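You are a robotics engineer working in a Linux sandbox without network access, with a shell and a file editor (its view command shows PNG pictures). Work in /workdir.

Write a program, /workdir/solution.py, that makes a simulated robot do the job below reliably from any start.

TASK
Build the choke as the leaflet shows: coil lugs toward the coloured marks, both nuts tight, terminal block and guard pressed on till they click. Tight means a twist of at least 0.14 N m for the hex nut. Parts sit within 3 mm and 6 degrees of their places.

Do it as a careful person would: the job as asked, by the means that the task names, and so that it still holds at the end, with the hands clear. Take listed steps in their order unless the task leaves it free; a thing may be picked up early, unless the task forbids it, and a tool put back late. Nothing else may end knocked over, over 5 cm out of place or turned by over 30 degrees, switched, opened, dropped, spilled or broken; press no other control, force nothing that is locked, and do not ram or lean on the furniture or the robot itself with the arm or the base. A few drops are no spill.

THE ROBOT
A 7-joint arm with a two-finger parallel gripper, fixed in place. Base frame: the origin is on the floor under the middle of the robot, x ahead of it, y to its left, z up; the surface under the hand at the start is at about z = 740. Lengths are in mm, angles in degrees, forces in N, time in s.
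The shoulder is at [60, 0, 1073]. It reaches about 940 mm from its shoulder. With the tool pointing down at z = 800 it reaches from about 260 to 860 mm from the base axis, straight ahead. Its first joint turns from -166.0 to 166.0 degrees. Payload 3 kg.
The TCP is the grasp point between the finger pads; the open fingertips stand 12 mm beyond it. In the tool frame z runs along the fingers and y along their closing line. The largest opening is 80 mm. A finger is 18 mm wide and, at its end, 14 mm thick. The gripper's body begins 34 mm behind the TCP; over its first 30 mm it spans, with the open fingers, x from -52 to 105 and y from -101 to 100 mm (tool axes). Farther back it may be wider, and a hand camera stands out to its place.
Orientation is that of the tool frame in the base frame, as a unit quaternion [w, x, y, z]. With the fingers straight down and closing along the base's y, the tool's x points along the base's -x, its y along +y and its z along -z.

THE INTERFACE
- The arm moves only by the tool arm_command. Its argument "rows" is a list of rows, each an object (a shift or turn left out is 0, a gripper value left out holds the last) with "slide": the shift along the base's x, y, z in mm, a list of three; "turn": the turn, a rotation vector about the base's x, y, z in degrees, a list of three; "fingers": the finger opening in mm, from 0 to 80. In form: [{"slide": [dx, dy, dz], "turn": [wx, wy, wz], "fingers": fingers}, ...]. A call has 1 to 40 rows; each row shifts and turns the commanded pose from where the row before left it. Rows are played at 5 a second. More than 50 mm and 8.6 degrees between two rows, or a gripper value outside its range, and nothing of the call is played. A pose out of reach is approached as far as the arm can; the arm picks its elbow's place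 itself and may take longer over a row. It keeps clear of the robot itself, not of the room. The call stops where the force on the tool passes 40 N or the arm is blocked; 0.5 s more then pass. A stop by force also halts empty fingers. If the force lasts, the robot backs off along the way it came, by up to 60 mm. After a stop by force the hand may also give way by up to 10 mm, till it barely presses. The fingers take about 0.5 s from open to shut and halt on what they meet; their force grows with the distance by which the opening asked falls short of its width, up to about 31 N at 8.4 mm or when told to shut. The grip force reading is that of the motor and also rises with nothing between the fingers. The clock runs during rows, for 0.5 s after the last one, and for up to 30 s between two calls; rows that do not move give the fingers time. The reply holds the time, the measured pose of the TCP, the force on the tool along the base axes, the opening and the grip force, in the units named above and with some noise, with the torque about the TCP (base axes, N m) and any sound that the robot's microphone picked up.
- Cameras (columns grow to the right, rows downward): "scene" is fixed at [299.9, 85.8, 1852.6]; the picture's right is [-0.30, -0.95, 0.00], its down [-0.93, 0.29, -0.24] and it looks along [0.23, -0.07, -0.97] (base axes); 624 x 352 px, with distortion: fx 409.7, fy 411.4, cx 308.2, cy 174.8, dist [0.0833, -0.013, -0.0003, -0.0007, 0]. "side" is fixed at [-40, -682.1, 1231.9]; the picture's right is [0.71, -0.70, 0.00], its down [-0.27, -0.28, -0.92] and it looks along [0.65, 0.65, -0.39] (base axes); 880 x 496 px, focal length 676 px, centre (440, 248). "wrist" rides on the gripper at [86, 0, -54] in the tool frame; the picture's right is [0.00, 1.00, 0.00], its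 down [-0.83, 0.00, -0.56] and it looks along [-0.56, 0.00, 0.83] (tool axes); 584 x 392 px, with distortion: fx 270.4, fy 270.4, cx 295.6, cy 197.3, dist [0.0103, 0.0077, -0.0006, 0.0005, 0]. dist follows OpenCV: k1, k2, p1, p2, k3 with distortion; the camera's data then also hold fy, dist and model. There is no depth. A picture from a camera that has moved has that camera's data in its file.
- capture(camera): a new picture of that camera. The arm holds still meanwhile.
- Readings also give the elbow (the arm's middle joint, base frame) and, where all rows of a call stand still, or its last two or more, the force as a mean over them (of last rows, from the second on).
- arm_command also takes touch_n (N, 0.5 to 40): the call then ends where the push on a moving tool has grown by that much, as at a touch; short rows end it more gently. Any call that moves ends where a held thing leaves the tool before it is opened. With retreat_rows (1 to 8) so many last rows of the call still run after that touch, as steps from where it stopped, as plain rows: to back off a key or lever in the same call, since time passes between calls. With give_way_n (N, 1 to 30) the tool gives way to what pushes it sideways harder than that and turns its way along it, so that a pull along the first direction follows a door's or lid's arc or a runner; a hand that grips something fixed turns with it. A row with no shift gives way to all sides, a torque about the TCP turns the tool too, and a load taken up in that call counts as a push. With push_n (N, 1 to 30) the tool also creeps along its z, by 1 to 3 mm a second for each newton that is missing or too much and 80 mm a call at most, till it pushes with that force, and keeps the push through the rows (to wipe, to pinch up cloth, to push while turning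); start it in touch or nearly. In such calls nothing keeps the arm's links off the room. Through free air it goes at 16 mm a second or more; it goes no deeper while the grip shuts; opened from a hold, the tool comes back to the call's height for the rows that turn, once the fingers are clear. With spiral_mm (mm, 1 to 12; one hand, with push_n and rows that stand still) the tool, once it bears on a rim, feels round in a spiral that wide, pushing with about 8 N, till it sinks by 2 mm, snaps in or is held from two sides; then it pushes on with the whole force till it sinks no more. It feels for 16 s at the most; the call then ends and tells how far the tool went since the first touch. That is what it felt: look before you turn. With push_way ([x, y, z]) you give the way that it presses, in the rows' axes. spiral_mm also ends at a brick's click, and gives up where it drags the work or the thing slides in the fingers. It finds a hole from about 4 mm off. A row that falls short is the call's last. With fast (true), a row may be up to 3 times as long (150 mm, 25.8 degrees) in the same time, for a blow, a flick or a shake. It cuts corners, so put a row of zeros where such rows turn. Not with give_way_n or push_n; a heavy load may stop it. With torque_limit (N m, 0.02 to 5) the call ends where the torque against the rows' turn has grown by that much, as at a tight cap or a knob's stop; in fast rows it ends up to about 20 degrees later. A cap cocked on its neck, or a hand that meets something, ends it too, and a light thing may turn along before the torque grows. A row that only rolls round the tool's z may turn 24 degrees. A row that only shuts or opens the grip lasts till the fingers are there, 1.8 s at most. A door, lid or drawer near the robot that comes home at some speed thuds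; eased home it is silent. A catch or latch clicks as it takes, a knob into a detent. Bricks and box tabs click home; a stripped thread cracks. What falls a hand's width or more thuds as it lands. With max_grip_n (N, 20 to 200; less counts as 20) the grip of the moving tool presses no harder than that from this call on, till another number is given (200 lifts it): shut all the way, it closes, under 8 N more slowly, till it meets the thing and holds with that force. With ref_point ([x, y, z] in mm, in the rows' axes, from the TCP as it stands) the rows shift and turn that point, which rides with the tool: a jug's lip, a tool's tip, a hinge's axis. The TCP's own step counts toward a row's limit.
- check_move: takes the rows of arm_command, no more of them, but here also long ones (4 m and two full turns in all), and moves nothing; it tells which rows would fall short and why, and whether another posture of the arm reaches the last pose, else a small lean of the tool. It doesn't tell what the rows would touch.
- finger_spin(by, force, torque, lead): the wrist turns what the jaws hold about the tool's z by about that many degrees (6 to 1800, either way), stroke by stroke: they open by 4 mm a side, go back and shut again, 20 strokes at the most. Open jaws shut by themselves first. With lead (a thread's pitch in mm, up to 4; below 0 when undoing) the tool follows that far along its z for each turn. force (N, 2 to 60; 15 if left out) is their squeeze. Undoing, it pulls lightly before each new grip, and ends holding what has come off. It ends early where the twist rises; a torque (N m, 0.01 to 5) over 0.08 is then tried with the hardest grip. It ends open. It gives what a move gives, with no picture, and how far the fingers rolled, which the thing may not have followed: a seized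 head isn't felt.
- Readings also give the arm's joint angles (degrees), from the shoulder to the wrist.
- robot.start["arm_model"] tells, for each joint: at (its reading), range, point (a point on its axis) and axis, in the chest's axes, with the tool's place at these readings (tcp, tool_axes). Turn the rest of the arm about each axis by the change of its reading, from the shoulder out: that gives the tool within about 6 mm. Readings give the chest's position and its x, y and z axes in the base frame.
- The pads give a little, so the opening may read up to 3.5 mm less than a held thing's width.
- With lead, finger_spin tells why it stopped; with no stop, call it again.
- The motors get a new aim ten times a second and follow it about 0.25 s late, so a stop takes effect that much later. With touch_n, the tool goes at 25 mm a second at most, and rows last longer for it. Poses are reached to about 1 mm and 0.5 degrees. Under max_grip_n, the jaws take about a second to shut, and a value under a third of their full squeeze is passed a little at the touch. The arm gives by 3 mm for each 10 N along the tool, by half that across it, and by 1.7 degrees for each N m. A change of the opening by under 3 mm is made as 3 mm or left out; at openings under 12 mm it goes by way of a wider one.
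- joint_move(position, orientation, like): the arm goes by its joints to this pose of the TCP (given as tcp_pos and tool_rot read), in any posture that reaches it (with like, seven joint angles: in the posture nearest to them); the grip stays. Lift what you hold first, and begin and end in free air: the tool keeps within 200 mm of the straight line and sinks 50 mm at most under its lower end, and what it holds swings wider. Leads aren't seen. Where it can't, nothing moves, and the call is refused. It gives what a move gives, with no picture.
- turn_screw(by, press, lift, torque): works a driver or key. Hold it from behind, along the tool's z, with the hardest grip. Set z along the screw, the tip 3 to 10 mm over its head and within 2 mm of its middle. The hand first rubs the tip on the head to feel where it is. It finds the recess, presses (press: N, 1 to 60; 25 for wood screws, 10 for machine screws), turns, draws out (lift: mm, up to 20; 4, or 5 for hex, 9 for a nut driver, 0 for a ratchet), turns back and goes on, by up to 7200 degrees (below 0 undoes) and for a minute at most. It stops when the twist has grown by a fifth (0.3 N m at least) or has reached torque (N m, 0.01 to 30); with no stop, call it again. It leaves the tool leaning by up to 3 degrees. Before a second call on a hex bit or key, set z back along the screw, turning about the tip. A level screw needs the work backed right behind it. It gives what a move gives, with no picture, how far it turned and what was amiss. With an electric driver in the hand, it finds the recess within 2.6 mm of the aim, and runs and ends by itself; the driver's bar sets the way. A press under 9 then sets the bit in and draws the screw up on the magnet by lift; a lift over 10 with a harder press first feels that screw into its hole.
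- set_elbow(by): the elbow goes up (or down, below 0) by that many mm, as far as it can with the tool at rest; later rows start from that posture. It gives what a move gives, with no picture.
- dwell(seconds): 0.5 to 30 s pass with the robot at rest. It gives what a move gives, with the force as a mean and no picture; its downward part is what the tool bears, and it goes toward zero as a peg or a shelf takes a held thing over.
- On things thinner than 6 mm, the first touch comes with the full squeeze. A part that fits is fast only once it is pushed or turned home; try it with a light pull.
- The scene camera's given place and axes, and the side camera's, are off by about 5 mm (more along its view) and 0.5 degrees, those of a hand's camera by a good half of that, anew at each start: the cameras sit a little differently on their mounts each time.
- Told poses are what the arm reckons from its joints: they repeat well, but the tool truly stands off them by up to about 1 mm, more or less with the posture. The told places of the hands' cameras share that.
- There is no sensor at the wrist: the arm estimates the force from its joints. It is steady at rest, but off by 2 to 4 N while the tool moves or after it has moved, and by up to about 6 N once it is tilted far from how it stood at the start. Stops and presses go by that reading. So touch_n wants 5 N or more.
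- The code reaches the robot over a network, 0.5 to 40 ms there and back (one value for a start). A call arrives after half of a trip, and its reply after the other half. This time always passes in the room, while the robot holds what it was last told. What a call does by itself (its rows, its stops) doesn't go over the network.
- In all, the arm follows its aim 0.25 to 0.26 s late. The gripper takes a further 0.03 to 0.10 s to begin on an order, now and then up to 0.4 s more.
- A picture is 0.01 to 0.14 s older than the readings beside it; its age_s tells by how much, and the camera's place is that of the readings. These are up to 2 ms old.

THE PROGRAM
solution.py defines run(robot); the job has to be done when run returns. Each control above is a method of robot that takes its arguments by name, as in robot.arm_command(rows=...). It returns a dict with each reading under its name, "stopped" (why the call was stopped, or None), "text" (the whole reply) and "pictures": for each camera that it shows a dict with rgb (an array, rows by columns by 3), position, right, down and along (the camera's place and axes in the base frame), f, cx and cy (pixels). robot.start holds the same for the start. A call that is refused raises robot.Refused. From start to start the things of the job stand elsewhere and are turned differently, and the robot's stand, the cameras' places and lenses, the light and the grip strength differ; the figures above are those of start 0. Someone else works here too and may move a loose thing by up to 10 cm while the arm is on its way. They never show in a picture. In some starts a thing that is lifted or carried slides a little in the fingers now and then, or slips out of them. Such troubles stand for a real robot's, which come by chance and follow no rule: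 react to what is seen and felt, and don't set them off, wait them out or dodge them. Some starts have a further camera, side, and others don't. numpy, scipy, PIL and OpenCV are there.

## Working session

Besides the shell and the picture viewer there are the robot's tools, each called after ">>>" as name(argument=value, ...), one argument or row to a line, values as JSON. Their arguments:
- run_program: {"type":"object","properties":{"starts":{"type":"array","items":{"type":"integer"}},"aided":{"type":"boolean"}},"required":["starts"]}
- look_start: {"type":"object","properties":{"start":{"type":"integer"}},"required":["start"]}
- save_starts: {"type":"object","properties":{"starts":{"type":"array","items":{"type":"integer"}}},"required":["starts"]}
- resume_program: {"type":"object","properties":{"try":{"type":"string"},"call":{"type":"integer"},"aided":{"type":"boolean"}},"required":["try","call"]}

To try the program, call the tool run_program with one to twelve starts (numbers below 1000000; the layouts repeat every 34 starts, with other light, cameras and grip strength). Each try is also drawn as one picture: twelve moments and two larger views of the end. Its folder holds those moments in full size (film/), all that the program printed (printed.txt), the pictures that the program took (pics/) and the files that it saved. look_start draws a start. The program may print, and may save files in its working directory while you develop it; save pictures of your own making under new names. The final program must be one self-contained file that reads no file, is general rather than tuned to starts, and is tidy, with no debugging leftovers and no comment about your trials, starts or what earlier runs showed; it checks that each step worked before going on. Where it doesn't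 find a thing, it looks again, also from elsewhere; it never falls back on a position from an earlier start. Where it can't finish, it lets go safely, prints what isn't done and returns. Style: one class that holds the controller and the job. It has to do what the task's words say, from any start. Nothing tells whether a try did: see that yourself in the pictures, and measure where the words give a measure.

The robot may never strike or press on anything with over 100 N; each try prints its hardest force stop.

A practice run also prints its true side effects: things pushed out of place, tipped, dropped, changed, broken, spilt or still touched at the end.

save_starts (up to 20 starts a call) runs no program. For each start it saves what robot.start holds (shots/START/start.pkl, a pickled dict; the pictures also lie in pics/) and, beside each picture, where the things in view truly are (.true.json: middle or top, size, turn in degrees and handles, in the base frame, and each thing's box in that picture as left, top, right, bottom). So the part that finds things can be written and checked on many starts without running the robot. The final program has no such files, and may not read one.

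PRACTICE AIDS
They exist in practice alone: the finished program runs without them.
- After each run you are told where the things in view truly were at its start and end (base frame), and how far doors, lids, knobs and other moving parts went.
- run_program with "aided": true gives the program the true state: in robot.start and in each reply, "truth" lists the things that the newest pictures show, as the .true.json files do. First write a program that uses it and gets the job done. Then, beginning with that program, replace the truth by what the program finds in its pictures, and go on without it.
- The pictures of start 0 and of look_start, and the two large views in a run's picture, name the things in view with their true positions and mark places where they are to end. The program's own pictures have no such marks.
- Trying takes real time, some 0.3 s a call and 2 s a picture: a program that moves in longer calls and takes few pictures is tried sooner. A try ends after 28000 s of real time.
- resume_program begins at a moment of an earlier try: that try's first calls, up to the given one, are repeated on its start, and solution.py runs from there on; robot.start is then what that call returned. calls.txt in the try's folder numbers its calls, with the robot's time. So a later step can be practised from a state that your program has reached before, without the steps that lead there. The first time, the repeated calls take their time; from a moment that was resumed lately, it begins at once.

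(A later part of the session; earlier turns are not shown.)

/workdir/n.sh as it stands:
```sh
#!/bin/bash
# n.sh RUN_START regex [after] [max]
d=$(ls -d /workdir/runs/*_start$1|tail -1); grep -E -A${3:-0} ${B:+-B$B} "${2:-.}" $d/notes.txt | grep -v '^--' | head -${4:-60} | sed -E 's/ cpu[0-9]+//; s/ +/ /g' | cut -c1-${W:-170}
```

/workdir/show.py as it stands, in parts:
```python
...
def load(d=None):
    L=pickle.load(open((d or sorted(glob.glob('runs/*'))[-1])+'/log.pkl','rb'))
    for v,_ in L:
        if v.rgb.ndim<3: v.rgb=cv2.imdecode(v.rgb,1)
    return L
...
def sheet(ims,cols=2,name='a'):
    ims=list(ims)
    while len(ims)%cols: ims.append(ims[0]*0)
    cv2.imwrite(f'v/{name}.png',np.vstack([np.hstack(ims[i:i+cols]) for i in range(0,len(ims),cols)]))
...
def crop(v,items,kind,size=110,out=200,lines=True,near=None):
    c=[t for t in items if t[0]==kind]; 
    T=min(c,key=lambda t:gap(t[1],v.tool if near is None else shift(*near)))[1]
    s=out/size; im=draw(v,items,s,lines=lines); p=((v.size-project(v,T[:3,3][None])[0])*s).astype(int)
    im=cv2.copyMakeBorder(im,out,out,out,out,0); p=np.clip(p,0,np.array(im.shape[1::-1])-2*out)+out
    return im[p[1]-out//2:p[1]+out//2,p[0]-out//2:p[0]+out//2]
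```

```bash
cd /workdir && export OMP_NUM_THREADS=1 OPENBLAS_NUM_THREADS=1 && python show.py runs/026_start54 43 45 47 49 53 57 && ./n.sh 54 '^4[5-9][0-9] |^[5-9][0-9][0-9] |^1[0-9]{3} ' 0 300 | grep -v 'posture\|inspect\|None$' | head -60
```

```text
458 c181 v61 push coil (True [-28.15 6.07 0.34 0.38 0.05 0. ] [-12.14 387.17 805.6 0. -0. -0. ])
483 c185 v62 stop stopped in row 10: changed by as much as was asked [439. -80.4 806.3] (-1.10 -0.50 1.20) [ -8. 10. -4. 158. 2. 12. -1.]
486 c186 v62 stop None [406.8 -73.1 812.9] (3.90 1.10 15.00) [ -7. 5. -4. 164. 1. 10. -1.]
487 c187 v62 stop None [403.8 -73.4 837.2] (-1.00 -1.20 0.90) [ -7. -1. -5. 165. -1. 16. 1.]
506 c193 v65 push coil (True [-28.16 6.03 0.12 0.38 0.05 0. ] [-12.06 386.08 805.82 0. 0. -0. ])
531 c197 v66 stop stopped in row 11: changed by as much as was asked [437.4 -81.3 806.3] (0.50 0.80 1.40) [ -7. 10. -5. 158. 5. 13. -3.]
555 c205 v69 push coil (True [-28.16 6.04 0.06 0.4 -0.02 -0. ] [-12.09 381.8 805.88 0. -0. -0. ])
582 c209 v70 stop stopped in row 9: changed by as much as was asked [431. -79.8 806.2] (-1.20 -0.40 1.50) [ -6. 9. -5. 159. 5. 13. -4.]
598 c214 v71 stop None [425.1 -63.2 861.1] (1.40 0.10 0.80) [ -8. -4. -2. 162. 1. 22. 72.]
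598 c214 v71 SETBACK the arm was stopped on its way
601 c217 v71 STEP yellow coil
622 c223 v74 push coil (True [-28.17 5.97 0.21 0.33 -0.02 0. ] [-11.94 379.36 805.74 0. -0. -0. ])
648 c227 v75 stop stopped in row 11: changed by as much as was asked [431.1 -78.5 806.3] (-0.10 -1.10 1.10) [ 1. 9. -11. 159. 9. 12. -6.]
651 c228 v75 stop None [398.4 -71.1 812.9] (2.90 2.50 16.20) [ 2. 4. -13. 165. 5. 10. -4.]
652 c229 v75 stop None [395.4 -71. 837.6] (0.80 0.70 1.10) [ 2. -2. -14. 166. -2. 16. 1.]
669 c235 v78 move coil (48 10 62 [0. 0. 1.] [-13.61 592.37 787.89 3.61 -0.63 9.98])
679 c237 v79 before grasp [ -0.1 0.16 -0.2 -179.75 0.06 -0.46] 0.70
679 c237 v79 push coil (True [-28.17 5.99 0.65 0.27 -0.21 0. ] [-11.98 379.65 805.3 0. -0. -0. ])
696 c241 v80 stop stopped in row 10: changed by as much as was asked [431.3 -79.6 806.2] (-0.70 -0.80 2.30) [ -2. 9. -9. 159. 6. 13. -4.]
714 c249 v83 move coil (48 10 62 [0. 0. 1.] [-13.63 592.35 787.89 -16.37 2.82 9.59])
722 c251 v84 before grasp [ -0.15 0.03 0. -0.08 0.15 -179.93] 0.67
722 c251 v84 move coil (48 -10 62 [0. 0. 1.] [-13.63 592.35 787.89 163.63 2.82 9.59])
729 c253 v85 before grasp [ -0.08 0.07 -0.21 0.01 -179.6 0.1 ] 0.83
729 c253 v85 push coil (True [-28.17 6.01 0.44 0.21 0.04 -0. ] [-12.02 377.19 805.51 0. -0. -0. ])
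748 c257 v86 stop stopped in row 10: changed by as much as was asked [429.4 -79.3 806.2] (-0.30 1.10 0.80) [-13. 9. 1. 159. 0. 12. -1.]
750 c258 v86 stop None [396.5 -72. 813.6] (2.60 -0.10 14.90) [-13. 4. 1. 166. 0. 10. -1.]
758 c262 v87 stop None [418.9 -91.2 860.3] (0.30 0.80 1.40) [ -7. -3. -7. 161. -2. 22. -70.]
758 c262 v87 SETBACK the arm was stopped on its way
761 c265 v87 STEP yellow coil
778 c271 v90 push coil (True [-28.19 5.9 0.41 0.3 0.38 -0. ] [-11.81 378.07 805.53 0. 0. -0. ])
799 c275 v91 stop stopped in row 10: changed by as much as was asked [430. -77.7 806.3] (1.00 -0.60 1.90) [-25. 9. 11. 159. -9. 12. 6.]
816 c283 v94 push coil (True [-28.19 5.9 -0.08 0.54 0.45 -0. ] [-11.79 376.66 806.02 0. 0. -0. ])
836 c287 v95 stop stopped in row 8: changed by as much as was asked [427.1 -76.2 806.3] (0.70 -0.40 3.00) [-26. 9. 13. 159. -7. 13. 5.]
838 c288 v95 stop None [395.1 -70.1 813.4] (3.80 0.20 14.10) [-27. 4. 14. 166. -4. 10. 3.]
840 c289 v95 stop None [391.7 -69. 838.5] (1.00 0.20 -1.10) [-27. -3. 16. 167. 4. 17. -3.]
855 c296 v98 push coil (True [-28.23 5.7 0.17 0.42 0.44 0. ] [-11.39 379.77 805.77 0. 0. -0. ])
874 c300 v99 stop stopped in row 11: changed by as much as was asked [432.4 -75.3 806.1] (1.30 0.10 0.60) [ -4. 9. -6. 159. 5. 12. -4.]
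892 c308 v102 push coil (True [-28.23 5.7 0.14 0.36 0.48 0. ] [-11.4 377.85 805.81 0. -0. -0. ])
912 c312 v103 stop stopped in row 10: changed by as much as was asked [431.1 -74.7 806.2] (0.10 0.40 2.30) [ -4. 9. -6. 159. 5. 13. -4.]
915 c313 v103 stop None [398.9 -67.8 813.8] (4.00 1.80 15.00) [ -4. 4. -7. 165. 3. 10. -2.]
916 c314 v103 stop None [395.8 -68. 838.1] (-0.50 -0.20 0.30) [ -4. -2. -8. 166. -2. 16. 1.]
929 c320 v106 push coil (True [-28.22 5.73 0.26 0.66 0.35 0. ] [-11.45 375.8 805.68 0. 0. -0. ])
950 c324 v107 stop stopped in row 10: changed by as much as was asked [428.2 -74.2 806.3] (-0.60 -0.10 2.00) [ -4. 9. -6. 159. 6. 12. -4.]
952 c325 v107 stop None [395.8 -67. 812.8] (1.10 0.30 12.10) [ -4. 4. -7. 166. 4. 10. -2.]
953 c326 v107 stop None [392.6 -67.3 837.7] (0.30 -0.90 0.30) [ -4. -2. -8. 167. -1. 16. 1.]
967 c332 v110 push coil (True [-28.2 5.86 0.1 0.57 0.27 0. ] [-11.7 374.01 805.84 0. 0. -0. ])
986 c336 v111 stop stopped in row 11: changed by as much as was asked [426.4 -75.4 806.1] (0.00 -1.80 1.10) [ -5. 9. -6. 160. 5. 12. -4.]
988 c337 v111 stop None [394.6 -69.2 812.4] (2.90 0.30 13.50) [ -4. 4. -7. 166. 3. 10. -2.]
1004 c343 v113 stop None [407.3 -88. 860.9] (0.00 0.40 0.50) [ -4. -5. -11. 164. -3. 22. -40.]
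1004 c343 v113 SETBACK the arm was stopped on its way
1007 c346 v113 STEP yellow coil
1027 c353 v116 push coil (True [-17.54 22.84 0.31 0.26 0.02 -0. ] [-12.46 373.97 805.63 0. 0. -0. ])
1047 c357 v117 stop stopped in row 11: changed by as much as was asked [424.5 -81.1 806.6] (0.80 -0.30 0.00) [-24. 9. 10. 160. -6. 12. 4.]
1049 c358 v117 stop stopped in row 8: passed its limit at 40 N (the readings are from after the stop) [410.4 -62.2 806.2] (-1.40 0.30 -0.10) [-22. 7. 10. 163. -7. 10. 8.]
1068 c365 v120 push coil (True [-17.68 22.74 0.46 0.41 -0.03 0. ] [-12.11 369.75 805.48 0. -0. -0. ])
1088 c369 v121 stop stopped in row 11: changed by as much as was asked [422.9 -78.1 806.2] (0.80 -0.60 -0.30) [-23. 8. 10. 160. -6. 11. 5.]
1110 c377 v124 push coil (True [-25.4 -13.58 -0.54 11.35 -11.54 0.2 ] [-11.84 366.46 805.61 0. -0. -0. ])
1128 c381 v125 stop stopped in row 9: changed by as much as was asked [417.5 -74.3 806.3] (-0.70 -0.20 1.80) [-21. 8. 8. 161. -5. 11. 3.]
1130 c382 v125 stop stopped in row 8: passed its limit at 48 N (the readings are from after the stop) [399.4 -85. 806.2] (-1.40 1.30 7.30) [-24. 6. 9. 164. -3. 9. -1.]
1149 c389 v128 push coil (True [-28.12 6.2 0.63 13.56 -12.87 0.02] [-12.42 362.17 805.89 0. 0. -0. ])
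```

View /workdir/v/a.png

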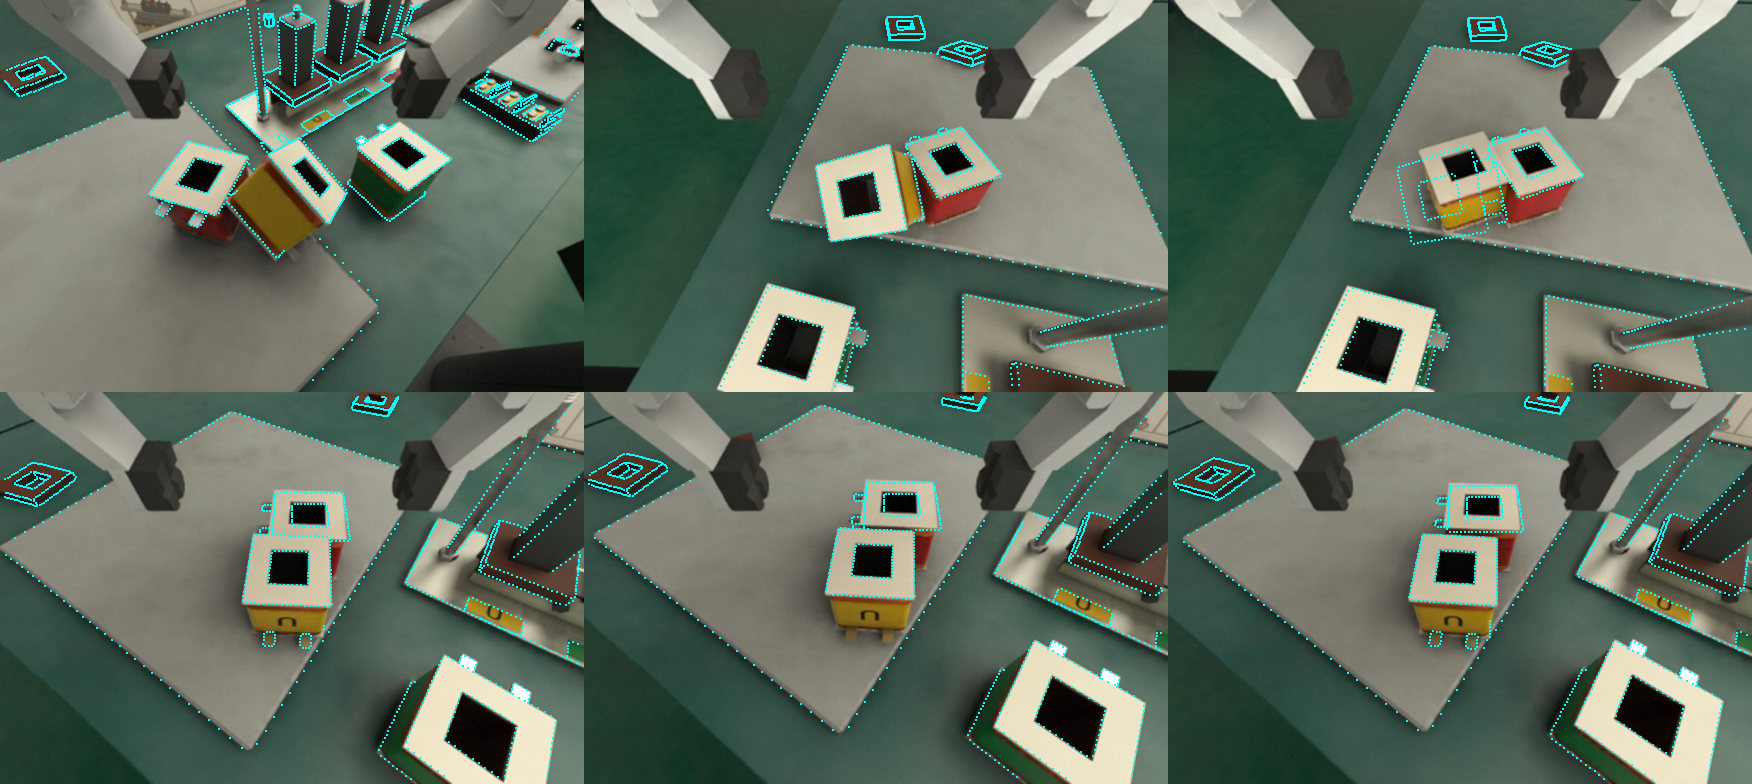

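```bash
cd /workdir && W=150 ./n.sh 58 'DROP' 400 400 | grep -v 'posture\|settle\|in hand\|STEP' | head -90
```

```text
302 c169 v52 DROP coil [-111. 148. 88. -6. 5. 64.]
303 c170 v52 SETBACK the coil slipped out of the fingers
324 c180 v55 fallen coil (([-93. 134. 25. -47. -95. 97.] 0.51 0.64) ([-93. 134. 25. -84. 41. -41.] 0.51 0.62))
360 c182 v56 inspect coil green [ 0.82 2.51 0.02 -0.34 179.75 -1.41] 0.70 ((-0.01 0.29) (0.01 0.29))
367 c184 v57 inspect coil green [-0.29 -2.25 -1. 0.44 -0.25 0.16] 0.59 ((0.00 0.55))
374 c186 v58 inspect coil green [ 0. 0.35 0.13 -0.04 0.1 -0.08] 0.52 ((0.00 0.66))
374 c186 v58 direct None
374 c186 v58 move coil (48 -32 62 [0. 0. 1.] [ 72.12 646.93 795.03 117.88 -26.52 -14.03])
384 c189 v59 before grasp [-0.26 -0.75 0.04 0.08 -0.04 -0.04] 0.54
391 c193 v59 grip 48.00 41.20
400 c197 v59 stop stopped in row 6: changed by as much as was asked [259.2 615.5 794.9] (0.30 -0.60 -1.50) [ 78. 39. -3. 108. -54. 32. -68.]
409 c201 v60 inspect coil green [ -0.06 -14.02 -0.26 0.22 0.19 -0.24] 0.78 ((1.00 0.41) (1.00 0.13))
415 c203 v61 inspect coil green [ 0. -0.13 -0.01 -0.09 0.07 -0.03] 0.70 ((1.00 0.70) (1.00 0.70) (-0.27 0.14))
422 c205 v62 inspect coil green [-0.17 0.08 -0.14 -0. 0.53 0.02] 0.66 ((1.00 0.95) (1.00 0.95))
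422 c205 v62 direct (59 0 73 0.00)
429 c207 v63 before grasp [-0.22 -0. -0.06 -0.1 0.23 -0.14] 0.60
436 c211 v63 grip 58.60 41.00
436 c211 v63 DROP coil [-378. 79. 30. 0. 1. -35.]
437 c212 v63 SETBACK the coil slipped out of the fingers
447 c216 v63 heard thud
455 c221 v66 found coil green [240.93 612.5 770.78 0.15 0.8 -80.59] 0.77 1.17
461 c223 v67 inspect coil green [-0.17 0.48 -0.18 -1.49 1.31 -0. ] 0.67 ((1.00 0.26) (1.00 0.26))
468 c225 v68 inspect coil green [ 0.52 0.11 0.16 1.76 -1.21 0.04] 0.62 ((1.00 0.58) (1.00 0.58))
475 c227 v69 inspect coil green [-0.03 -0. -0.02 0.01 0.12 0.01] 0.63 ((1.00 0.89) (1.00 0.89))
475 c227 v69 direct (59 0 73 0.00)
482 c229 v70 before grasp [ 0.26 0.03 0.08 0.15 -0.73 -0.16] 0.70
488 c233 v70 grip 58.80 40.70
497 c239 v73 guide [ 0.08 0.08 -0.12 -0. -0. -0. ] 0.63
497 c239 v73 DROP coil [-29. -49. 177. -1. -3. 0.]
499 c240 v73 SETBACK the coil slipped out of the fingers
513 c247 v76 found coil green [315.21 252.55 762.67 -0.15 -0.32 11.7 ] 0.71 1.06
522 c249 v77 inspect coil green [-0.43 -1.4 0.83 0.17 0.38 0.04] 0.84 ((1.00 0.47) (1.00 0.47))
530 c252 v78 inspect coil green [ 0.56 0.29 -0.59 0.18 -0.11 0.05] 0.73 ((1.00 0.76) (1.00 0.76) (-0.00 0.20))
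542 c254 v79 inspect coil green [ 0.14 0.2 -0.22 -0.42 -0.12 -0.15] 0.72 ((1.00 1.13) (1.00 1.12) (0.00 0.29))
542 c254 v79 direct (59 10 73 1.00)
552 c256 v80 before grasp [-0.05 0.17 0.07 -0.01 0.02 0.02] 0.74
558 c260 v80 grip 58.60 41.20
560 c261 v80 stop stopped in row 6: the held thing left the tool [307.8 245.2 842.9] (-0.50 0.70 2.60) [ 41. -1. 3. 160. 10. 30. 24.]
560 c261 v80 SETBACK the coil slipped out of the fingers
575 c270 v83 fallen coil (([-106. -180. 25. 44. -82. 44.] 0.52 0.54) ([-106. -180. 25. 44. -82. 44.] 0.52 0.54))
610 c272 v84 inspect coil green [ 0.48 0.24 0.55 -0.1 -0.22 89.88] 0.63 ((-0.01 0.32) (0.19 0.12))
615 c274 v85 inspect coil green [ -1.04 1.59 -0.52 0.58 0.02 -90.21] 0.61 ((-0.00 0.57) (0.01 0.48))
623 c276 v86 inspect coil green [-0.35 -0.04 -0.3 -0.18 -0.22 0.06] 0.50 ((-0.01 0.60))
623 c276 v86 direct None
623 c276 v86 move coil (59 32 73 [-0. -0. 1.] [ 72.88 630. 792.99 147.12 16.29 25.19])
629 c277 v86 stop None [225.2 232.8 860.9] (1.20 1.40 1.90) [ 91. -20. -42. 174. -67. 32. -38.]
629 c277 v86 SETBACK the arm was stopped on its way
630 c279 v86 stop None [224.9 232.5 862.1] (1.40 1.20 2.00) [ 91. -21. -42. 174. -67. 32. -38.]
631 c280 v86 stop None [225. 232.4 862.1] (1.40 1.30 1.80) [ 91. -21. -42. 174. -67. 32. -38.]
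634 c282 v87 inspect coil green [ 2.22 -2.48 0.02 127.21 -127.03 -0.67] 0.83 ((-0.00 0.48))
644 c285 v88 inspect coil green [ -2.55 3.06 -0.01 127.41 -127.05 -0.01] 0.60 ((0.00 0.56) (0.00 0.52) (0.10 0.27))
650 c287 v89 inspect coil green [ 0.22 0.19 0.05 0.09 -0.13 0.01] 0.60 ((0.00 0.84) (0.04 0.48) (-0.11 0.22))
650 c287 v89 direct None
650 c287 v89 move coil (59 32 73 [-0. -0. 1.] [ 72.11 643.41 801.44 147.89 15.95 25.41])
655 c288 v89 stop None [224.4 232. 859.4] (1.20 -0.30 3.20) [ 95. -22. -50. 174. -63. 31. -13.]
655 c288 v89 SETBACK the arm was stopped on its way
657 c290 v89 stop None [224.3 231.7 859.2] (1.20 0.00 3.00) [ 95. -22. -50. 174. -63. 31. -13.]
658 c291 v89 stop None [224.3 231.7 859.2] (1.00 0.30 3.30) [ 95. -22. -50. 174. -63. 31. -13.]
661 c293 v90 inspect coil green [ 2.36 -0.59 0.91 -126.68 126.91 0.27] 0.68 ((0.01 0.35))
668 c296 v91 inspect coil green [ -0.35 1.39 1. -0.17 -179.45 0.26] 0.57 ((-0.00 0.53))
676 c298 v92 inspect coil green [ 0.26 -0.06 -0. -0.09 0.1 0.34] 0.49 ((-0.00 0.60))
676 c298 v92 direct None
676 c298 v92 move coil (48 55 62 [-0. -0. 1.] [ 72.42 645.85 787.44 137.58 23.61 25.84])
682 c299 v92 stop None [230.2 233. 860.8] (-0.70 1.00 0.70) [ 3. -36. 78. 174. 73. 30. -31.]
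682 c299 v92 SETBACK the arm was stopped on its way
683 c301 v92 stop None [230.2 233.1 860.9] (-0.60 0.80 0.70) [ 3. -36. 77. 174. 73. 30. -31.]
684 c302 v92 stop None [230.2 233.1 860.9] (-0.60 0.70 0.70) [ 3. -36. 77. 174. 73. 30. -31.]
687 c304 v93 inspect coil green [ 0.78 -1.47 0.43 -0.24 0.3 -0.14] 0.63 ((-0.01 0.31) (-0.19 0.23))
694 c307 v94 inspect coil green [ -0.77 0.65 -0.13 0.57 0.06 -90.2 ] 0.56 ((-0.00 0.49) (-0.00 0.29))
702 c309 v95 inspect coil green [-2. 0.1 -0.31 0.12 0.34 -0.06] 0.58 ((0.00 0.79))
702 c309 v95 direct None
702 c309 v95 move coil (59 18 73 [-0. -0. 1.] [ 73.21 633.13 792.99 126.79 35.24 26.35])
710 c310 v95 stop None [226.5 231.8 861.1] (2.00 1.80 3.10) [ 93. -22. -48. 174. -64. 30. -53.]
710 c310 v95 SETBACK the arm was stopped on its way
711 c312 v95 stop None [226.4 231.8 862.9] (0.50 1.80 2.40) [ 94. -23. -49. 174. -65. 32. -53.]
712 c313 v95 stop None [226.6 231.7 862.9] (0.80 1.60 2.20) [ 94. -23. -49. 174. -65. 32. -53.]
712 c314 v95 stop None [226.6 231.7 862.9] (1.00 1.60 2.50) [ 94. -23. -49. 174. -65. 32. -53.]
712 c314 v95 END
```

```bash
cd /workdir && W=150 ./n.sh 63 'DROP coil' 400 400 | grep -v 'posture\|settle\|in hand\|STEP' | head -50
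```

```text
328 c178 v58 DROP coil [-183. 96. 119. -0. 0. 20.]
329 c179 v58 SETBACK the coil slipped out of the fingers
348 c189 v61 found coil red [604.79 266.33 775.33 10.23 -3.4 -49.04] 0.67 0.74
357 c191 v62 inspect coil red [ 1.48 -0.07 -0.17 1.18 -2.1 -0.09] 0.80 ((0.98 0.33) (0.98 0.32))
363 c193 v63 inspect coil red [-0.69 0.15 0.67 0.11 0.71 0.13] 0.76 ((0.98 0.61) (0.98 0.61))
370 c195 v64 inspect coil red [ 0.19 0.04 -0.02 0.08 -0.44 -0.07] 0.73 ((0.98 0.86))
370 c195 v64 direct (59 18 73 1.98)
379 c198 v65 before grasp [ 0.03 0.17 -0.07 0.15 0.28 -0.02] 0.75
386 c202 v65 grip 58.90 35.70
391 c205 v66 DROP coil [-56. 75. 178. 5. 3. 18.]
392 c206 v66 heard thud
392 c206 v66 SETBACK the coil slipped out of the fingers
407 c213 v69 fallen coil (([ -89. 182. 23. -0. 1. -112.] 0.62 0.85) ([ -89. 182. 23. -0. 1. -112.] 0.61 0.85))
439 c215 v70 inspect coil red [-0.11 1.16 0.57 -0.3 -0.02 -0.47] 0.72 ((1.00 0.36) (1.00 0.36) (-0.00 0.15))
447 c217 v71 inspect coil red [ 0.1 -0.84 -0.54 1.18 0.02 0.06] 0.68 ((1.00 0.67) (1.00 0.67))
456 c219 v72 inspect coil red [ 0.04 0.08 -0.04 -0.01 -0.01 -0.04] 0.66 ((1.00 0.96) (1.00 0.96))
456 c219 v72 direct (59 0 73 1.04)
466 c221 v73 before grasp [ 0.11 -0.15 0.05 -0.21 -0.18 0.03] 0.70
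473 c225 v73 grip 49.90 36.60
473 c225 v73 SETBACK the fingers missed the coil
481 c230 v74 inspect coil red [ 0.16 -4.37 0.6 -0. 0.78 179.85] 0.70 ((1.00 0.37) (-1.00 0.34))
487 c232 v75 inspect coil red [ 0.54 0.29 -0.55 -0.36 -0.27 -0.15] 0.62 ((1.00 0.61) (1.00 0.59) (-0.24 0.17))
498 c234 v76 inspect coil red [-0.05 0.07 -0.22 -0.13 0.01 0.05] 0.62 ((1.00 0.92) (1.00 0.92))
498 c234 v76 direct (59 0 73 0.77)
511 c236 v77 before grasp [ 0.07 -0.1 -0.08 -0.09 -0.05 -0. ] 0.64
518 c240 v77 grip 49.90 36.10
518 c240 v77 SETBACK the fingers missed the coil
531 c245 v78 inspect coil red [ -0.18 -2.53 0.44 -179.64 -0.08 0.13] 0.78 ((-1.00 0.42) (-1.00 0.42))
536 c247 v79 inspect coil red [ 0.15 0.36 0.34 179.77 -0.16 0.09] 0.66 ((1.00 0.66) (1.00 0.66))
543 c249 v80 inspect coil red [ 0.17 0. -0.04 -0.16 -0.16 -0.03] 0.63 ((1.00 0.93) (1.00 0.91))
543 c249 v80 direct (59 0 73 0.07)
553 c251 v81 before grasp [ 0.11 0.06 -0.07 0.03 0.11 -0.03] 0.61
560 c255 v81 grip 49.90 35.90
560 c255 v81 SETBACK the fingers missed the coil
569 c260 v82 inspect coil red [ 0.57 -4.31 0.74 -0.08 1.68 -179.94] 0.72 ((1.00 0.36) (1.00 0.36))
577 c262 v83 inspect coil red [ 0.3 -0.83 -0.98 -0.12 1.94 -179.86] 0.62 ((1.00 0.59) (1.00 0.59))
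585 c264 v84 inspect coil red [ 0.02 -0.06 0.05 -0.16 0.02 -179.98] 0.61 ((1.00 0.84) (1.00 0.84))
585 c264 v84 direct (59 -10 73 2.37)
596 c266 v85 gone coil [704.2 164.39 762.96]
596 c266 v85 SETBACK something has been moved
612 c275 v88 found coil red [628.2 181.1 763.4 175.6 -38.95 0.37] 0.70 0.98
619 c277 v89 inspect coil red [ -0.71 1.35 -0.46 -179.49 -0.06 -0.38] 0.72 ((1.00 0.40) (1.00 0.40))
625 c279 v90 inspect coil red [ 0.73 0.3 -0.79 -0.27 -0.35 -0.33] 0.59 ((1.00 0.57) (1.00 0.57) (0.26 0.16))
636 c281 v91 inspect coil red [ 0.02 0.27 -0.21 -0.57 -0.04 -0.06] 0.62 ((1.00 0.90) (1.00 0.90))
636 c281 v91 direct (59 0 73 0.00)
647 c283 v92 before grasp [ 0.01 0.04 0.12 0.03 -0.02 0.12] 0.62
654 c287 v92 grip 49.90 36.30
654 c287 v92 SETBACK the fingers missed the coil
666 c292 v93 inspect coil red [ 0.23 -5.18 0.33 -179.49 0.97 0.36] 0.79 ((-1.00 0.44) (-1.00 0.17))
672 c294 v94 inspect coil red [ 0.24 0.17 0.23 -0.12 0.08 -0.09] 0.71 ((-1.00 0.70) (-1.00 0.70))
```

```bash
cd /workdir && export OMP_NUM_THREADS=1 OPENBLAS_NUM_THREADS=1 && cat > x.py <<'E'
from show import *
L=load('runs/026_start63'); ims=[]
for i in (70,71,72,73,75,76,77,80):
    ims.append(crop(L[i][0],L[i+1][1] if i in(73,77) else L[i][1],'coil',size=130,out=260,lines=False,near=(690,165,763)))
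L=load('runs/026_start54')
for i in (49,53,57,58): ims.append(crop(L[i][0],L[i][1],'coil',size=130,out=260,lines=False,near=(440,-80,763)))
L=load('runs/026_start58')
for i in (84,85,86,88): ims.append(crop(L[i][0],L[i][1],'coil',size=130,out=260,lines=False,near=(247,232,763)))
sheet(ims,4)
E
python x.py; cat src/c_vision.py
```

```text
# ---------------------------------------------------------------- fitting shapes to pictures

def make_view(picture, mount, opening):
    """A wrist picture.  mount: how the camera truly sits against its told place."""
    u, _, vt = np.linalg.svd(np.array([picture['right'], picture['down'], picture['along']], float).T)
    told = pose(u @ vt, picture['position'])
    return SimpleNamespace(
        rgb=picture['rgb'], told=told, camera=told @ mount, tool=told @ inv(CAMERA), opening=round(opening),
        size=np.array(picture['rgb'].shape[1::-1]), centre=np.array([picture['cx'], picture['cy']]),
        focal=np.array([picture['f'], picture.get('fy', picture['f'])]),
        dist=np.array(picture.get('dist', np.zeros(5)), float), blockers=[])


def lens(view, points):
    """The pixels of points given in the camera's frame."""
    x, y = np.moveaxis(np.clip(points[..., :2] / np.maximum(points[..., 2:], 1.), -3, 3), -1, 0)
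    k1, k2, p1, p2, k3 = view.dist
    r2 = np.minimum(x * x + y * y, 2.2)
    gain = 1 + r2 * (k1 + r2 * (k2 + r2 * k3))
    return view.centre + view.focal * np.stack([x * gain + 2 * p1 * x * y + p2 * (r2 + 2 * x * x),
                                                y * gain + p1 * (r2 + 2 * y * y) + 2 * p2 * x * y], -1)


def project(view, points):
    return lens(view, apply(inv(view.camera), points))


def sample(image, pixels):
    """The image's values at a grid of pixels."""
    return cv2.remap(image, np.asarray(pixels, np.float32), None, cv2.INTER_LINEAR, borderMode=cv2.BORDER_REPLICATE)


def in_sight(view, points, others=()):
    """Which points of the room are in the picture, with neither the hand nor another thing before them."""
    local = apply(inv(view.camera), points)
    pixels = lens(view, local)
    seen = (local[:, 2] > 25) & (pixels > 4).all(1) & (pixels < view.size - 5).all(1)
    eye = view.camera[:3, 3]
    blockers = [(fingers(view.opening), view.tool, 1.)] + [(o.shape, o.pose, .8) for o in (*view.blockers, *others)]
    for shape, T, grow in blockers:
        if seen.any():
            rays = points[seen] - eye
            nearest = np.clip(rays @ (T[:3, 3] - eye) / (rays * rays).sum(1), 0, 1)
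            if np.linalg.norm(eye + rays * nearest[:, None] - T[:3, 3], axis=1).min() < shape.radius + 2:
                seen[seen] = ~hidden(shape, apply(inv(T), eye), apply(inv(T), points[seen]), grow)
    return seen


def seen_edges(view, shape, T, others=()):
    """The points and directions, in its own frame, of those edges of a shape that the view shows."""
    eye = apply(inv(T), view.camera[:3, 3])
    points, directions = outline(shape, eye)
    seen = ~hidden(shape, eye, points, -.3)
    seen[seen] = in_sight(view, apply(T, points[seen]), others)
    return points[seen], directions[seen]


def match_edges(view, C, points, directions, reach):
    """Looks across each edge for the picture's edge, at most reach pixels off.  C: the shape in the camera's frame.

    Gives the pixels found, the normals, and a weight from 0 to 1 for how plain each edge is.
    """
    pixels = lens(view, apply(C, points))
    tangent = unit(lens(view, apply(C, points + .5 * directions)) - pixels)
    normal = tangent[:, ::-1] * (1, -1)
    across = np.arange(-reach - 1.5, reach + 1.6, .5)
    grid = pixels[:, None] + across[None, :, None] * normal[:, None]
    profile = sum(sample(view.rgb, grid + k * tangent[:, None]).astype(np.float32) for k in (-1, 0, 1)) / 3
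    profile = (profile[:, 2:] + 2 * profile[:, 1:-1] + profile[:, :-2]) / 4
    slope = np.linalg.norm(profile[:, 2:] - profile[:, :-2], axis=2)
    across, inner = across[3:-3], slope[:, 1:-1]
    peak = (inner >= slope[:, :-2]) & (inner > slope[:, 2:])
    best = (peak * inner / (inner + 15) * np.exp(-(across / reach) ** 2)).argmax(1)
    rows = np.arange(len(best))
    a, b, c = slope[rows, best], slope[rows, best + 1], slope[rows, best + 2]
    offset = across[best] + .25 * np.clip((a - c) / np.minimum(a - 2 * b + c, -1e-6), -1, 1)
    return pixels + offset[:, None] * normal, normal, peak[rows, best] * b * b / (b * b + 50)


def edge_terms(view, C, points, found, normal):
    """The misses in pixels, and how they change with a twist of the shape and with one of the camera."""
    local = apply(C, points)
    miss = ((lens(view, local) - found) * normal).sum(1)
    side = normal * view.focal / local[:, 2:]
    push = np.c_[side, -(side * local[:, :2]).sum(1) / local[:, 2]]
    own = push @ C[:3, :3]
    return miss, np.c_[own, np.radians(np.cross(points, own))], -np.c_[push, np.radians(np.cross(local, push))]


LOOSE, RESTING, LEVEL = (10, 10, 5, 10, 10, 10), (10, 10, .5, .4, .4, 10), (30, 30, .05, .01, .01, 10)


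def fit(shape, T, views, reaches=(4, 2.5, 1.5), spread=LOOSE, others=(), axes=np.eye(3)):
    """Moves a shape from pose T till its edges lie on those in the views.

    spread: how far it may plausibly be from there, along and about the base's axes, or others that are given.
    Gives the pose, the share of its edges in sight that were found (of all, and of those that run crosswise to
    its x), and how much they speak for that pose.
    """
    expected, to_axes = T, np.kron(np.eye(2), axes.T @ T[:3, :3])
    stiffness = to_axes.T @ np.diag(.5 / np.square(spread)) @ to_axes
    for reach in reaches:
        matches, crosswise = [], []
        for view in views:
            points, directions = seen_edges(view, shape, T, others)
            if len(points) > 8:
                matches.append((view, points, *match_edges(view, inv(view.camera) @ T, points, directions, reach)))
                crosswise.extend(np.abs(directions[:, 0]) < .95)
        if not matches:
            return SimpleNamespace(pose=T, share=0., crosswise=0., proof=0.)
        plain = np.concatenate([m[4] for m in matches])
        for _ in range(3):
            terms = [edge_terms(view, inv(view.camera) @ T, points, found, normal)
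                     for view, points, found, normal, _ in matches]
            miss, J = (np.concatenate([t[k] for t in terms]) for k in (0, 1))
            weighted = J.T * plain / (1 + (miss / (reach / 4)) ** 2)
            T = T @ twist(-np.linalg.solve(weighted @ J + stiffness,
                                           weighted @ miss + stiffness @ untwist(inv(expected) @ T)))
    hits = plain * np.exp(-(miss / .8) ** 2)
    return SimpleNamespace(pose=T, share=hits.mean(), crosswise=hits[crosswise].sum() / max(sum(crosswise), 1),
                           proof=(hits - .25).sum())


def calibrate(core, T, views, mount):
    """Finds the core's pose together with how the camera sits on the hand, from views all round the core."""
    stiffness = np.diag(.5 / np.square([30, 30, 2, .2, .2, 30, 3, 3, 3, .4, .4, .4]))
    expected = T
    for reach in (6, 4, 3, 2, 1.5, 1.5):
        matches = []
        for view in views:
            view.camera = view.told @ mount
            points, directions = seen_edges(view, core, T)
            if len(points) > 8:
                matches.append((view, points, *match_edges(view, inv(view.camera) @ T, points, directions, reach)))
        plain = np.concatenate([m[4] for m in matches])
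        for _ in range(3):
            terms = [edge_terms(view, inv(view.told @ mount) @ T, points, found, normal)
                     for view, points, found, normal, _ in matches]
            miss, J = np.concatenate([t[0] for t in terms]), np.concatenate([np.c_[t[1], t[2]] for t in terms])
            weighted = J.T * plain / (1 + (miss / (reach / 4)) ** 2) / 10
            off = np.r_[untwist(inv(expected) @ T), untwist(mount)]
            change = -np.linalg.solve(weighted @ J + stiffness, weighted @ miss + stiffness @ off)
            T, mount = T @ twist(change[:6]), mount @ twist(change[6:])
    return T, mount, (plain * np.exp(-(miss / .8) ** 2)).mean()
```

View /workdir/v/a.png

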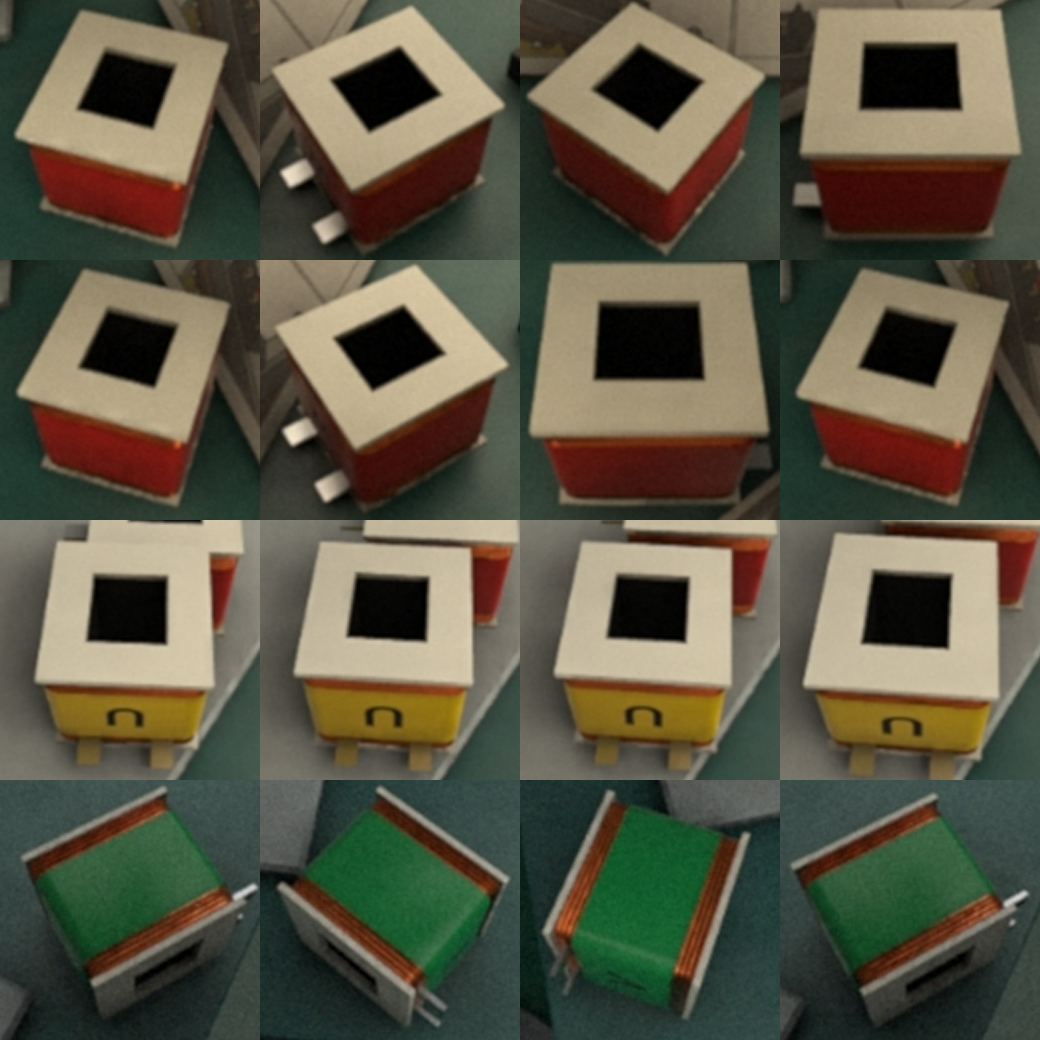

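```bash
cd /workdir && cp -r src src_026 && cat src/e_arm.py && sed -n '/^def best_views/,$p' src/d_search.py && cat ed.py dry.py
```

```text
# ---------------------------------------------------------------- the arm

FOREARM_RADIUS = 62.
CLEAR_OF_STRETCH = (0, 0, 0, 22, 0, 35, 0)  # added to the joints' lower limits, to keep elbow and wrist bent
ELBOW_ASIDE = (0, 0, 0, 4, 0, 0, 0)  # added to the upper limits: the arm folds further by swinging its elbow aside


def make_arm(start):
    model, chest = start['arm_model'], np.array(start['chest position'], float)
    u, _, vt = np.linalg.svd(np.array(model['tool_axes'], float).T)
    return SimpleNamespace(at=np.array(model['at'], float), range=np.array(model['range'], float),
                           points=np.array(model['point'], float) + chest, axes=unit(np.array(model['axis'], float)),
                           tool=pose(u @ vt, np.array(model['tcp']) + chest))


def forward(arm, joints):
    """For each row of joint angles: the tool's turn and place, and a point and the axis of each joint."""
    R, p = np.tile(np.eye(3), (len(joints), 1, 1)), np.zeros((len(joints), 3))
    points, axes = [], []
    for point, axis, change in zip(arm.points, arm.axes, np.radians(joints - arm.at).T):
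        points.append(R @ point + p)
        axes.append(R @ axis)
        K = np.cross(np.eye(3), axis)
        R = R @ (np.eye(3) + np.sin(change)[:, None, None] * K + (1 - np.cos(change))[:, None, None] * (K @ K))
        p = points[-1] - R @ point
    return R @ arm.tool[:3, :3], R @ arm.tool[:3, 3] + p, np.stack(points, 1), np.stack(axes, 1)


def polar(arm, T):
    """A tool pose as azimuth, radius and height about the shoulder, the wrist's roll, and the lean (two numbers)."""
    out = T[:3, 3] - arm.points[0]
    local = (turn('z', -heading(out)) @ T)[:3, :3]
    lean = swing(-UP, local[:, 2])
    roll = wrap(heading(-(rotation(-lean) @ local)[:, 0]), -arm.range[6].mean())
    return np.array([heading(out), np.hypot(*out[:2]), T[2, 3], roll, *lean[:2]])


def from_polar(arm, values):
    azimuth, radius, z, roll, *lean = values
    return (shift(*arm.points[0, :2]) @ turn('z', azimuth) @ pose(rotation([*lean, 0]), (radius, 0, z))
            @ turn('z', roll) @ DOWN)


def postures(arm, poses):
    """The joint angles for each tool pose, elbow up, and the degrees left to the nearest joint's limit.

    A pose out of reach has less than none left.
    """
    poses = np.array(poses)
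    joints = np.array([[p[0], 20, 0, 110, 0, 50, -p[3]] for p in (polar(arm, T) for T in poses)], float)
    low, high = arm.range.T + (CLEAR_OF_STRETCH, ELBOW_ASIDE)
    freedom = np.array([1, 1, .1, 1, 1, 1, 1])
    for _ in range(30):
        R, p, points, axes = forward(arm, joints)
        error = np.c_[(poses[:, :3, 3] - p) / 300,
                      Rotation.from_matrix(poses[:, :3, :3] @ R.transpose(0, 2, 1)).as_rotvec()]
        J = np.concatenate([np.cross(axes, p[:, None] - points) / 300, axes], 2)
        solved = np.linalg.solve((J * freedom[:, None]).transpose(0, 2, 1) @ J + 1e-3 * np.eye(6), error[..., None])
        change = np.degrees((J @ solved)[..., 0] * freedom)
        change *= np.minimum(1, 25 / (np.abs(change).max(1, keepdims=True) + 1e-9))
        joints = np.clip(joints + change, low - 3, high + 3)
    spare = np.minimum(joints - low, high - joints).min(1)
    return joints, np.where(np.linalg.norm(error, axis=1) < .004, spare, -10.)


def forearms(arm, joints):
    """For each posture, the middles of balls that cover the wrist and the forearm."""
    _, _, points, axes = forward(arm, joints)
    wrist, elbow, side = points[:, 5], points[:, 3], axes[:, 5]
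    return np.stack([wrist + k * (elbow - wrist) + s * side for k, s in
                     ((0, -65), (0, 0), (0, 65), (.25, -45), (.25, 45), (.5, 0), (.75, 0), (1, 0))], 1)

def best_views(views, shape, T, count, least=.15, others=()):
    """The nearest of the views that show at least a certain share of a shape."""
    points = apply(T, shape.inner[::max(1, len(shape.inner) // 20)])
    shares = [in_sight(view, points, others).mean() for view in views]
    order = sorted(range(len(views)), key=lambda k: gap(views[k].camera, T) / (shares[k] + .01))
    return [views[k] for k in order if shares[k] > least][:count]


def upward(part):
    """The axis of a part, in its own frame, that points up most nearly."""
    axes = np.r_[np.eye(3), -np.eye(3)]
    if part.kind == 'nut':
        axes = np.array([UP, -UP] + [T[:3, 1] for T in turns('z', 6)])
    return axes[(axes @ part.pose[2, :3]).argmax()]


def flips_needed(kind, up):
    """How many quarter turns in the fingers it takes to bring a part upright when that axis of it points up."""
    if any(S[:3, 2] @ up > .9 for S in KINDS[kind].alike):
        return 0
    return 1 if any(abs(np.cross(up, UP) @ line) > .9 for line, _, _ in KINDS[kind].grips) else 2
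def rep(old,new,f='f_control'):
    p=f'/workdir/src/{f}.py'; s=open(p).read()
    assert s.count(old)==1,(s.count(old),old[:80]); open(p,'w').write(s.replace(old,new))
def method(name,new,f='f_control'):
    """Replaces a whole method (or function) by new text."""
    import re
    p=f'/workdir/src/{f}.py'; s=open(p).read(); ind='    ' if f=='f_control' else ''
    m=re.search(rf'^{ind}def {name}\(.*?(?=^{ind}(?:def |@|# -----)|^def |^[A-Z]|\Z)',s,re.S|re.M); assert m,name
    tail='\n' if ind else '\n\n'
    open(p,'w').write(s[:m.start()]+(new.strip('\n')+'\n'+tail if new.strip() else '')+s[m.end():])
"""Dry run of the planner on recorded worlds, without vision or physics."""
import sys,pickle,glob,time,io,contextlib
import sol,dev
from sol import *
class Fake:
    class Refused(Exception): pass
    def __init__(s,start): s.start=start; s.n=0; s.rows=0
class Dry(dev.Dev):
    verbose=False
    def note(self,*w):
        if w[0] in('direct','move','SETBACK','STEP','push') or self.verbose:
            self.lines.append(' '.join(map(dev.fmt,w)))
    def follow(self,path,opening=None,**o):
        if path: self.aim=self.tool=path[-1]; self.robot.rows+=len(path)+2.5
        if opening is not None: self.opening=opening or self.want
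        self.reply=dict(self.reply,grasp_force=31.,heard='snap',stopped=None)
        return True
    def snap(self):
        if self.held: self.held.pose=self.tool@inv(self.grasp)
        return None
    def take(self,part,g): self.want=g.width-.5; return super().take(part,g)
    def measure(self,kind,T,views,but=None):
        o=thing(kind,T); o.share=o.proof=.8; return o
    def inspect(self,part):
        self.look_at(part.pose[:3,3],160+part.shape.radius/2,but=part); part.views=[None]; return part
    def forget_moved(self,views): return []
    def check_still_there(self,part): pass
    def look_in_hand(self,view): pass
    def settle(self,goal): self.follow([goal])
    def insert(self,step,home,lift): self.follow([shift(z=lift)@home]); self.clicked=True
    def fasten(self,step): self.see_nut=lambda *a,**k:0; self.rise(40); self.go_to_nut(step); self.rise(40)
    def search_bench(self): raise RuntimeError('search')
    def search_lost(self): return True
    def mend_posture(self): pass
sol.fit=lambda shape,T,*a,**k: SimpleNamespace(pose=T,share=.8,proof=100.)
START=pickle.load(open('shots/0/start.pkl','rb'))
def make(state):
    b=Dry(Fake(START)); b.lines=[]; b.rng=np.random.default_rng(0); b.states={}; b.log=[]; b.want=0; b.restore(state); b.tool=b.aim; return b
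def world(n):
    fs=sorted(glob.glob(f'v/state{n}.pkl'))
    if fs: return pickle.load(open(fs[0],'rb'))
    W=[dict(kind=k,pose=T,colour=c,margin=2. if k=='core' else m,seated=False,name=None,held=False) for k,T,c,m in pickle.load(open(f'v/world{n}.pkl','rb'))]
    return dict(ground=[d for d in W if 'board' in d['kind']],things=[d for d in W if 'board' not in d['kind']],aim=shift(400,0,1050)@DOWN,mount=np.eye(4),grey=0,grasp=None,width=None)
def state_at(d,call): return next(s for k,s in pickle.load(open(f'runs/{d}/states.pkl','rb')).items() if k[1]==call)
def dry(n,state=None):
    b=make(state or world(n)); t=time.process_time(); bad=[]
    for st in STEPS:
        if st.name in b.built: continue
        with contextlib.redirect_stdout(io.StringIO()): ok=b.attempt(st.name,lambda:b.do(st),2)
        if not ok:
            bad.append(st.name+': '+b.lines[-1][8:]); P=[o for o in b.things if o.kind==st.kind and not o.seated and o.colour==st.colour]
            o=b.held or (P[0] if P else thing(st.kind,np.eye(4)))
            if not P and not b.held: b.things.append(o)
            else: bad[-1]+=f' r={np.hypot(o.pose[0,3]-60,o.pose[1,3]):.0f} in core {(inv(b.core.pose)@o.pose)[:3,3].round()} up {upward(o)}'
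            b.held=None; o.pose=b.core.pose@st.seat; o.seated=True; o.margin=.3; b.built[st.name]=o
    mv=[l.split()[1]+'('+l.split()[2][1:]+','+l.split()[3]+')' if l[0]=='m' else ('DRAG ' if 'True' in l else 'PUSH ')+l.split()[1] for l in b.lines if l.startswith(('move','push')) and 'None' not in l]
    return b,f"{n}: cpu {time.process_time()-t:.0f} motion {b.robot.rows/5:.0f}s setbacks {sum(l.startswith('SETB') for l in b.lines)} {' '.join(mv)}"+''.join('\n    FAIL '+x for x in bad)
if __name__=='__main__':
    from multiprocessing import Pool
    ns=[int(a) for a in sys.argv[1].split(',')] if sys.argv[1]!='all' else sorted({int(''.join(filter(str.isdigit,f))) for f in glob.glob('v/world*.pkl')+glob.glob('v/state*.pkl')})
    def one(n):
        import signal
        def late(*a): raise TimeoutError
        signal.signal(signal.SIGALRM,late); signal.alarm(70)
        try: b,s=dry(n)
        except TimeoutError: return f"{n}: TIMEOUT"
        finally: signal.alarm(0)
        return s+('\n'+'\n'.join(b.lines) if len(sys.argv)>2 else '')
    for s in Pool(2).imap(one,ns): print(s,flush=True)
```

```bash
cd /workdir && sed -n '/^def make_shape/,/^def clearance/p' src/a_geometry.py; grep -n '^def ' src/a_geometry.py src/d_search.py | awk -F'def ' '{printf "%s  ", $2}'
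```

```text
def make_shape(solids, lines=None, posts=(), spacing=3., underside=None):
    """A body made of convex solids.  Lines and round posts (x, y, r, z0, z1) are what a camera sees of it.

    underside: the shape with other lines, for a look from below.
    """
    faces = [np.unique(ConvexHull(s).equations.round(5), axis=0) for s in solids]
    most = max(map(len, faces))
    frame = [edge for s in solids for edge in cage(s)]
    corners = np.concatenate(solids)
    points, directions = along_lines(lines or frame, spacing)
    return SimpleNamespace(
        solids=solids, corners=corners, low=corners.min(0), high=corners.max(0),
        planes=np.array([np.r_[f, np.tile(f[:1], (most - len(f), 1))] for f in faces]),
        frame=np.r_[corners, along_lines(frame, max(spacing, 4.))[0]],
        inner=np.concatenate([.3 * s.mean(0) + .7 * along_lines(cage(s), 3 * spacing)[0] for s in solids]),
        radius=np.linalg.norm(corners, axis=1).max(),
        points=points, directions=directions, posts=posts, underside=underside)


def outside(shape, points):
    """How far each point, given in the shape's frame, is outside it at least."""
    return (shape.planes[..., :3] @ points.T + shape.planes[..., 3:]).max(1).min(0)


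def clearance(a, A, b, B, enough=30.):
pose(rot=None, pos=(0, 0, 0)):  shift(x=0., y=0., z=0.):  turn(axis, degrees):  inv(T):  apply(T, points):  rotation(vector):  rotvec(R):  twist(x):  untwist(T):  step_between(A, B):  stepped(T, step):  unit(v):  angle(a, b):  swing(a, b):  heading(v):  wrap(degrees, middle=0.):  gap(A, B):  level_motion(pivot, way, degrees):  lowest_point(corners):  rect(x, y, w, d):  ngon(x, y, r, n=8, start=0.):  prism(corners, z0, z1):  taper(*levels):  loop(corners, z):  cage(solid):  along_lines(lines, spacing):  make_shape(solids, lines=None, posts=(), spacing=3., underside=None):  outside(shape, points):  clearance(a, A, b, B, enough=30.):  overlap(a, A, b, B):  hidden(shape, eye, points, grow):  outline(shape, eye):  ground_grid(middle, size, cell):  from_above(views, grid, z):  free_pixels(view):  top_edges(shape, lie):  likely_places(plan, points, directions, full_turn):  colours_at(views, points, others=()):  paint_shares(colours, grey):  hues_at(views, points, others, grey):  shows_marks(views, core, grey):  ground_level(ground, points, inset=0.):  lay_down(shape, T, ground):  fit_part(shape, T, views, ground, others):  sight_lines(spec):  likely_poses(spec, view, middle, known, grey):  painted_as(spec, T, plan, grey):  best_views(views, shape, T, count, least=.15, others=()):  upward(part):  flips_needed(kind, up):  
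```

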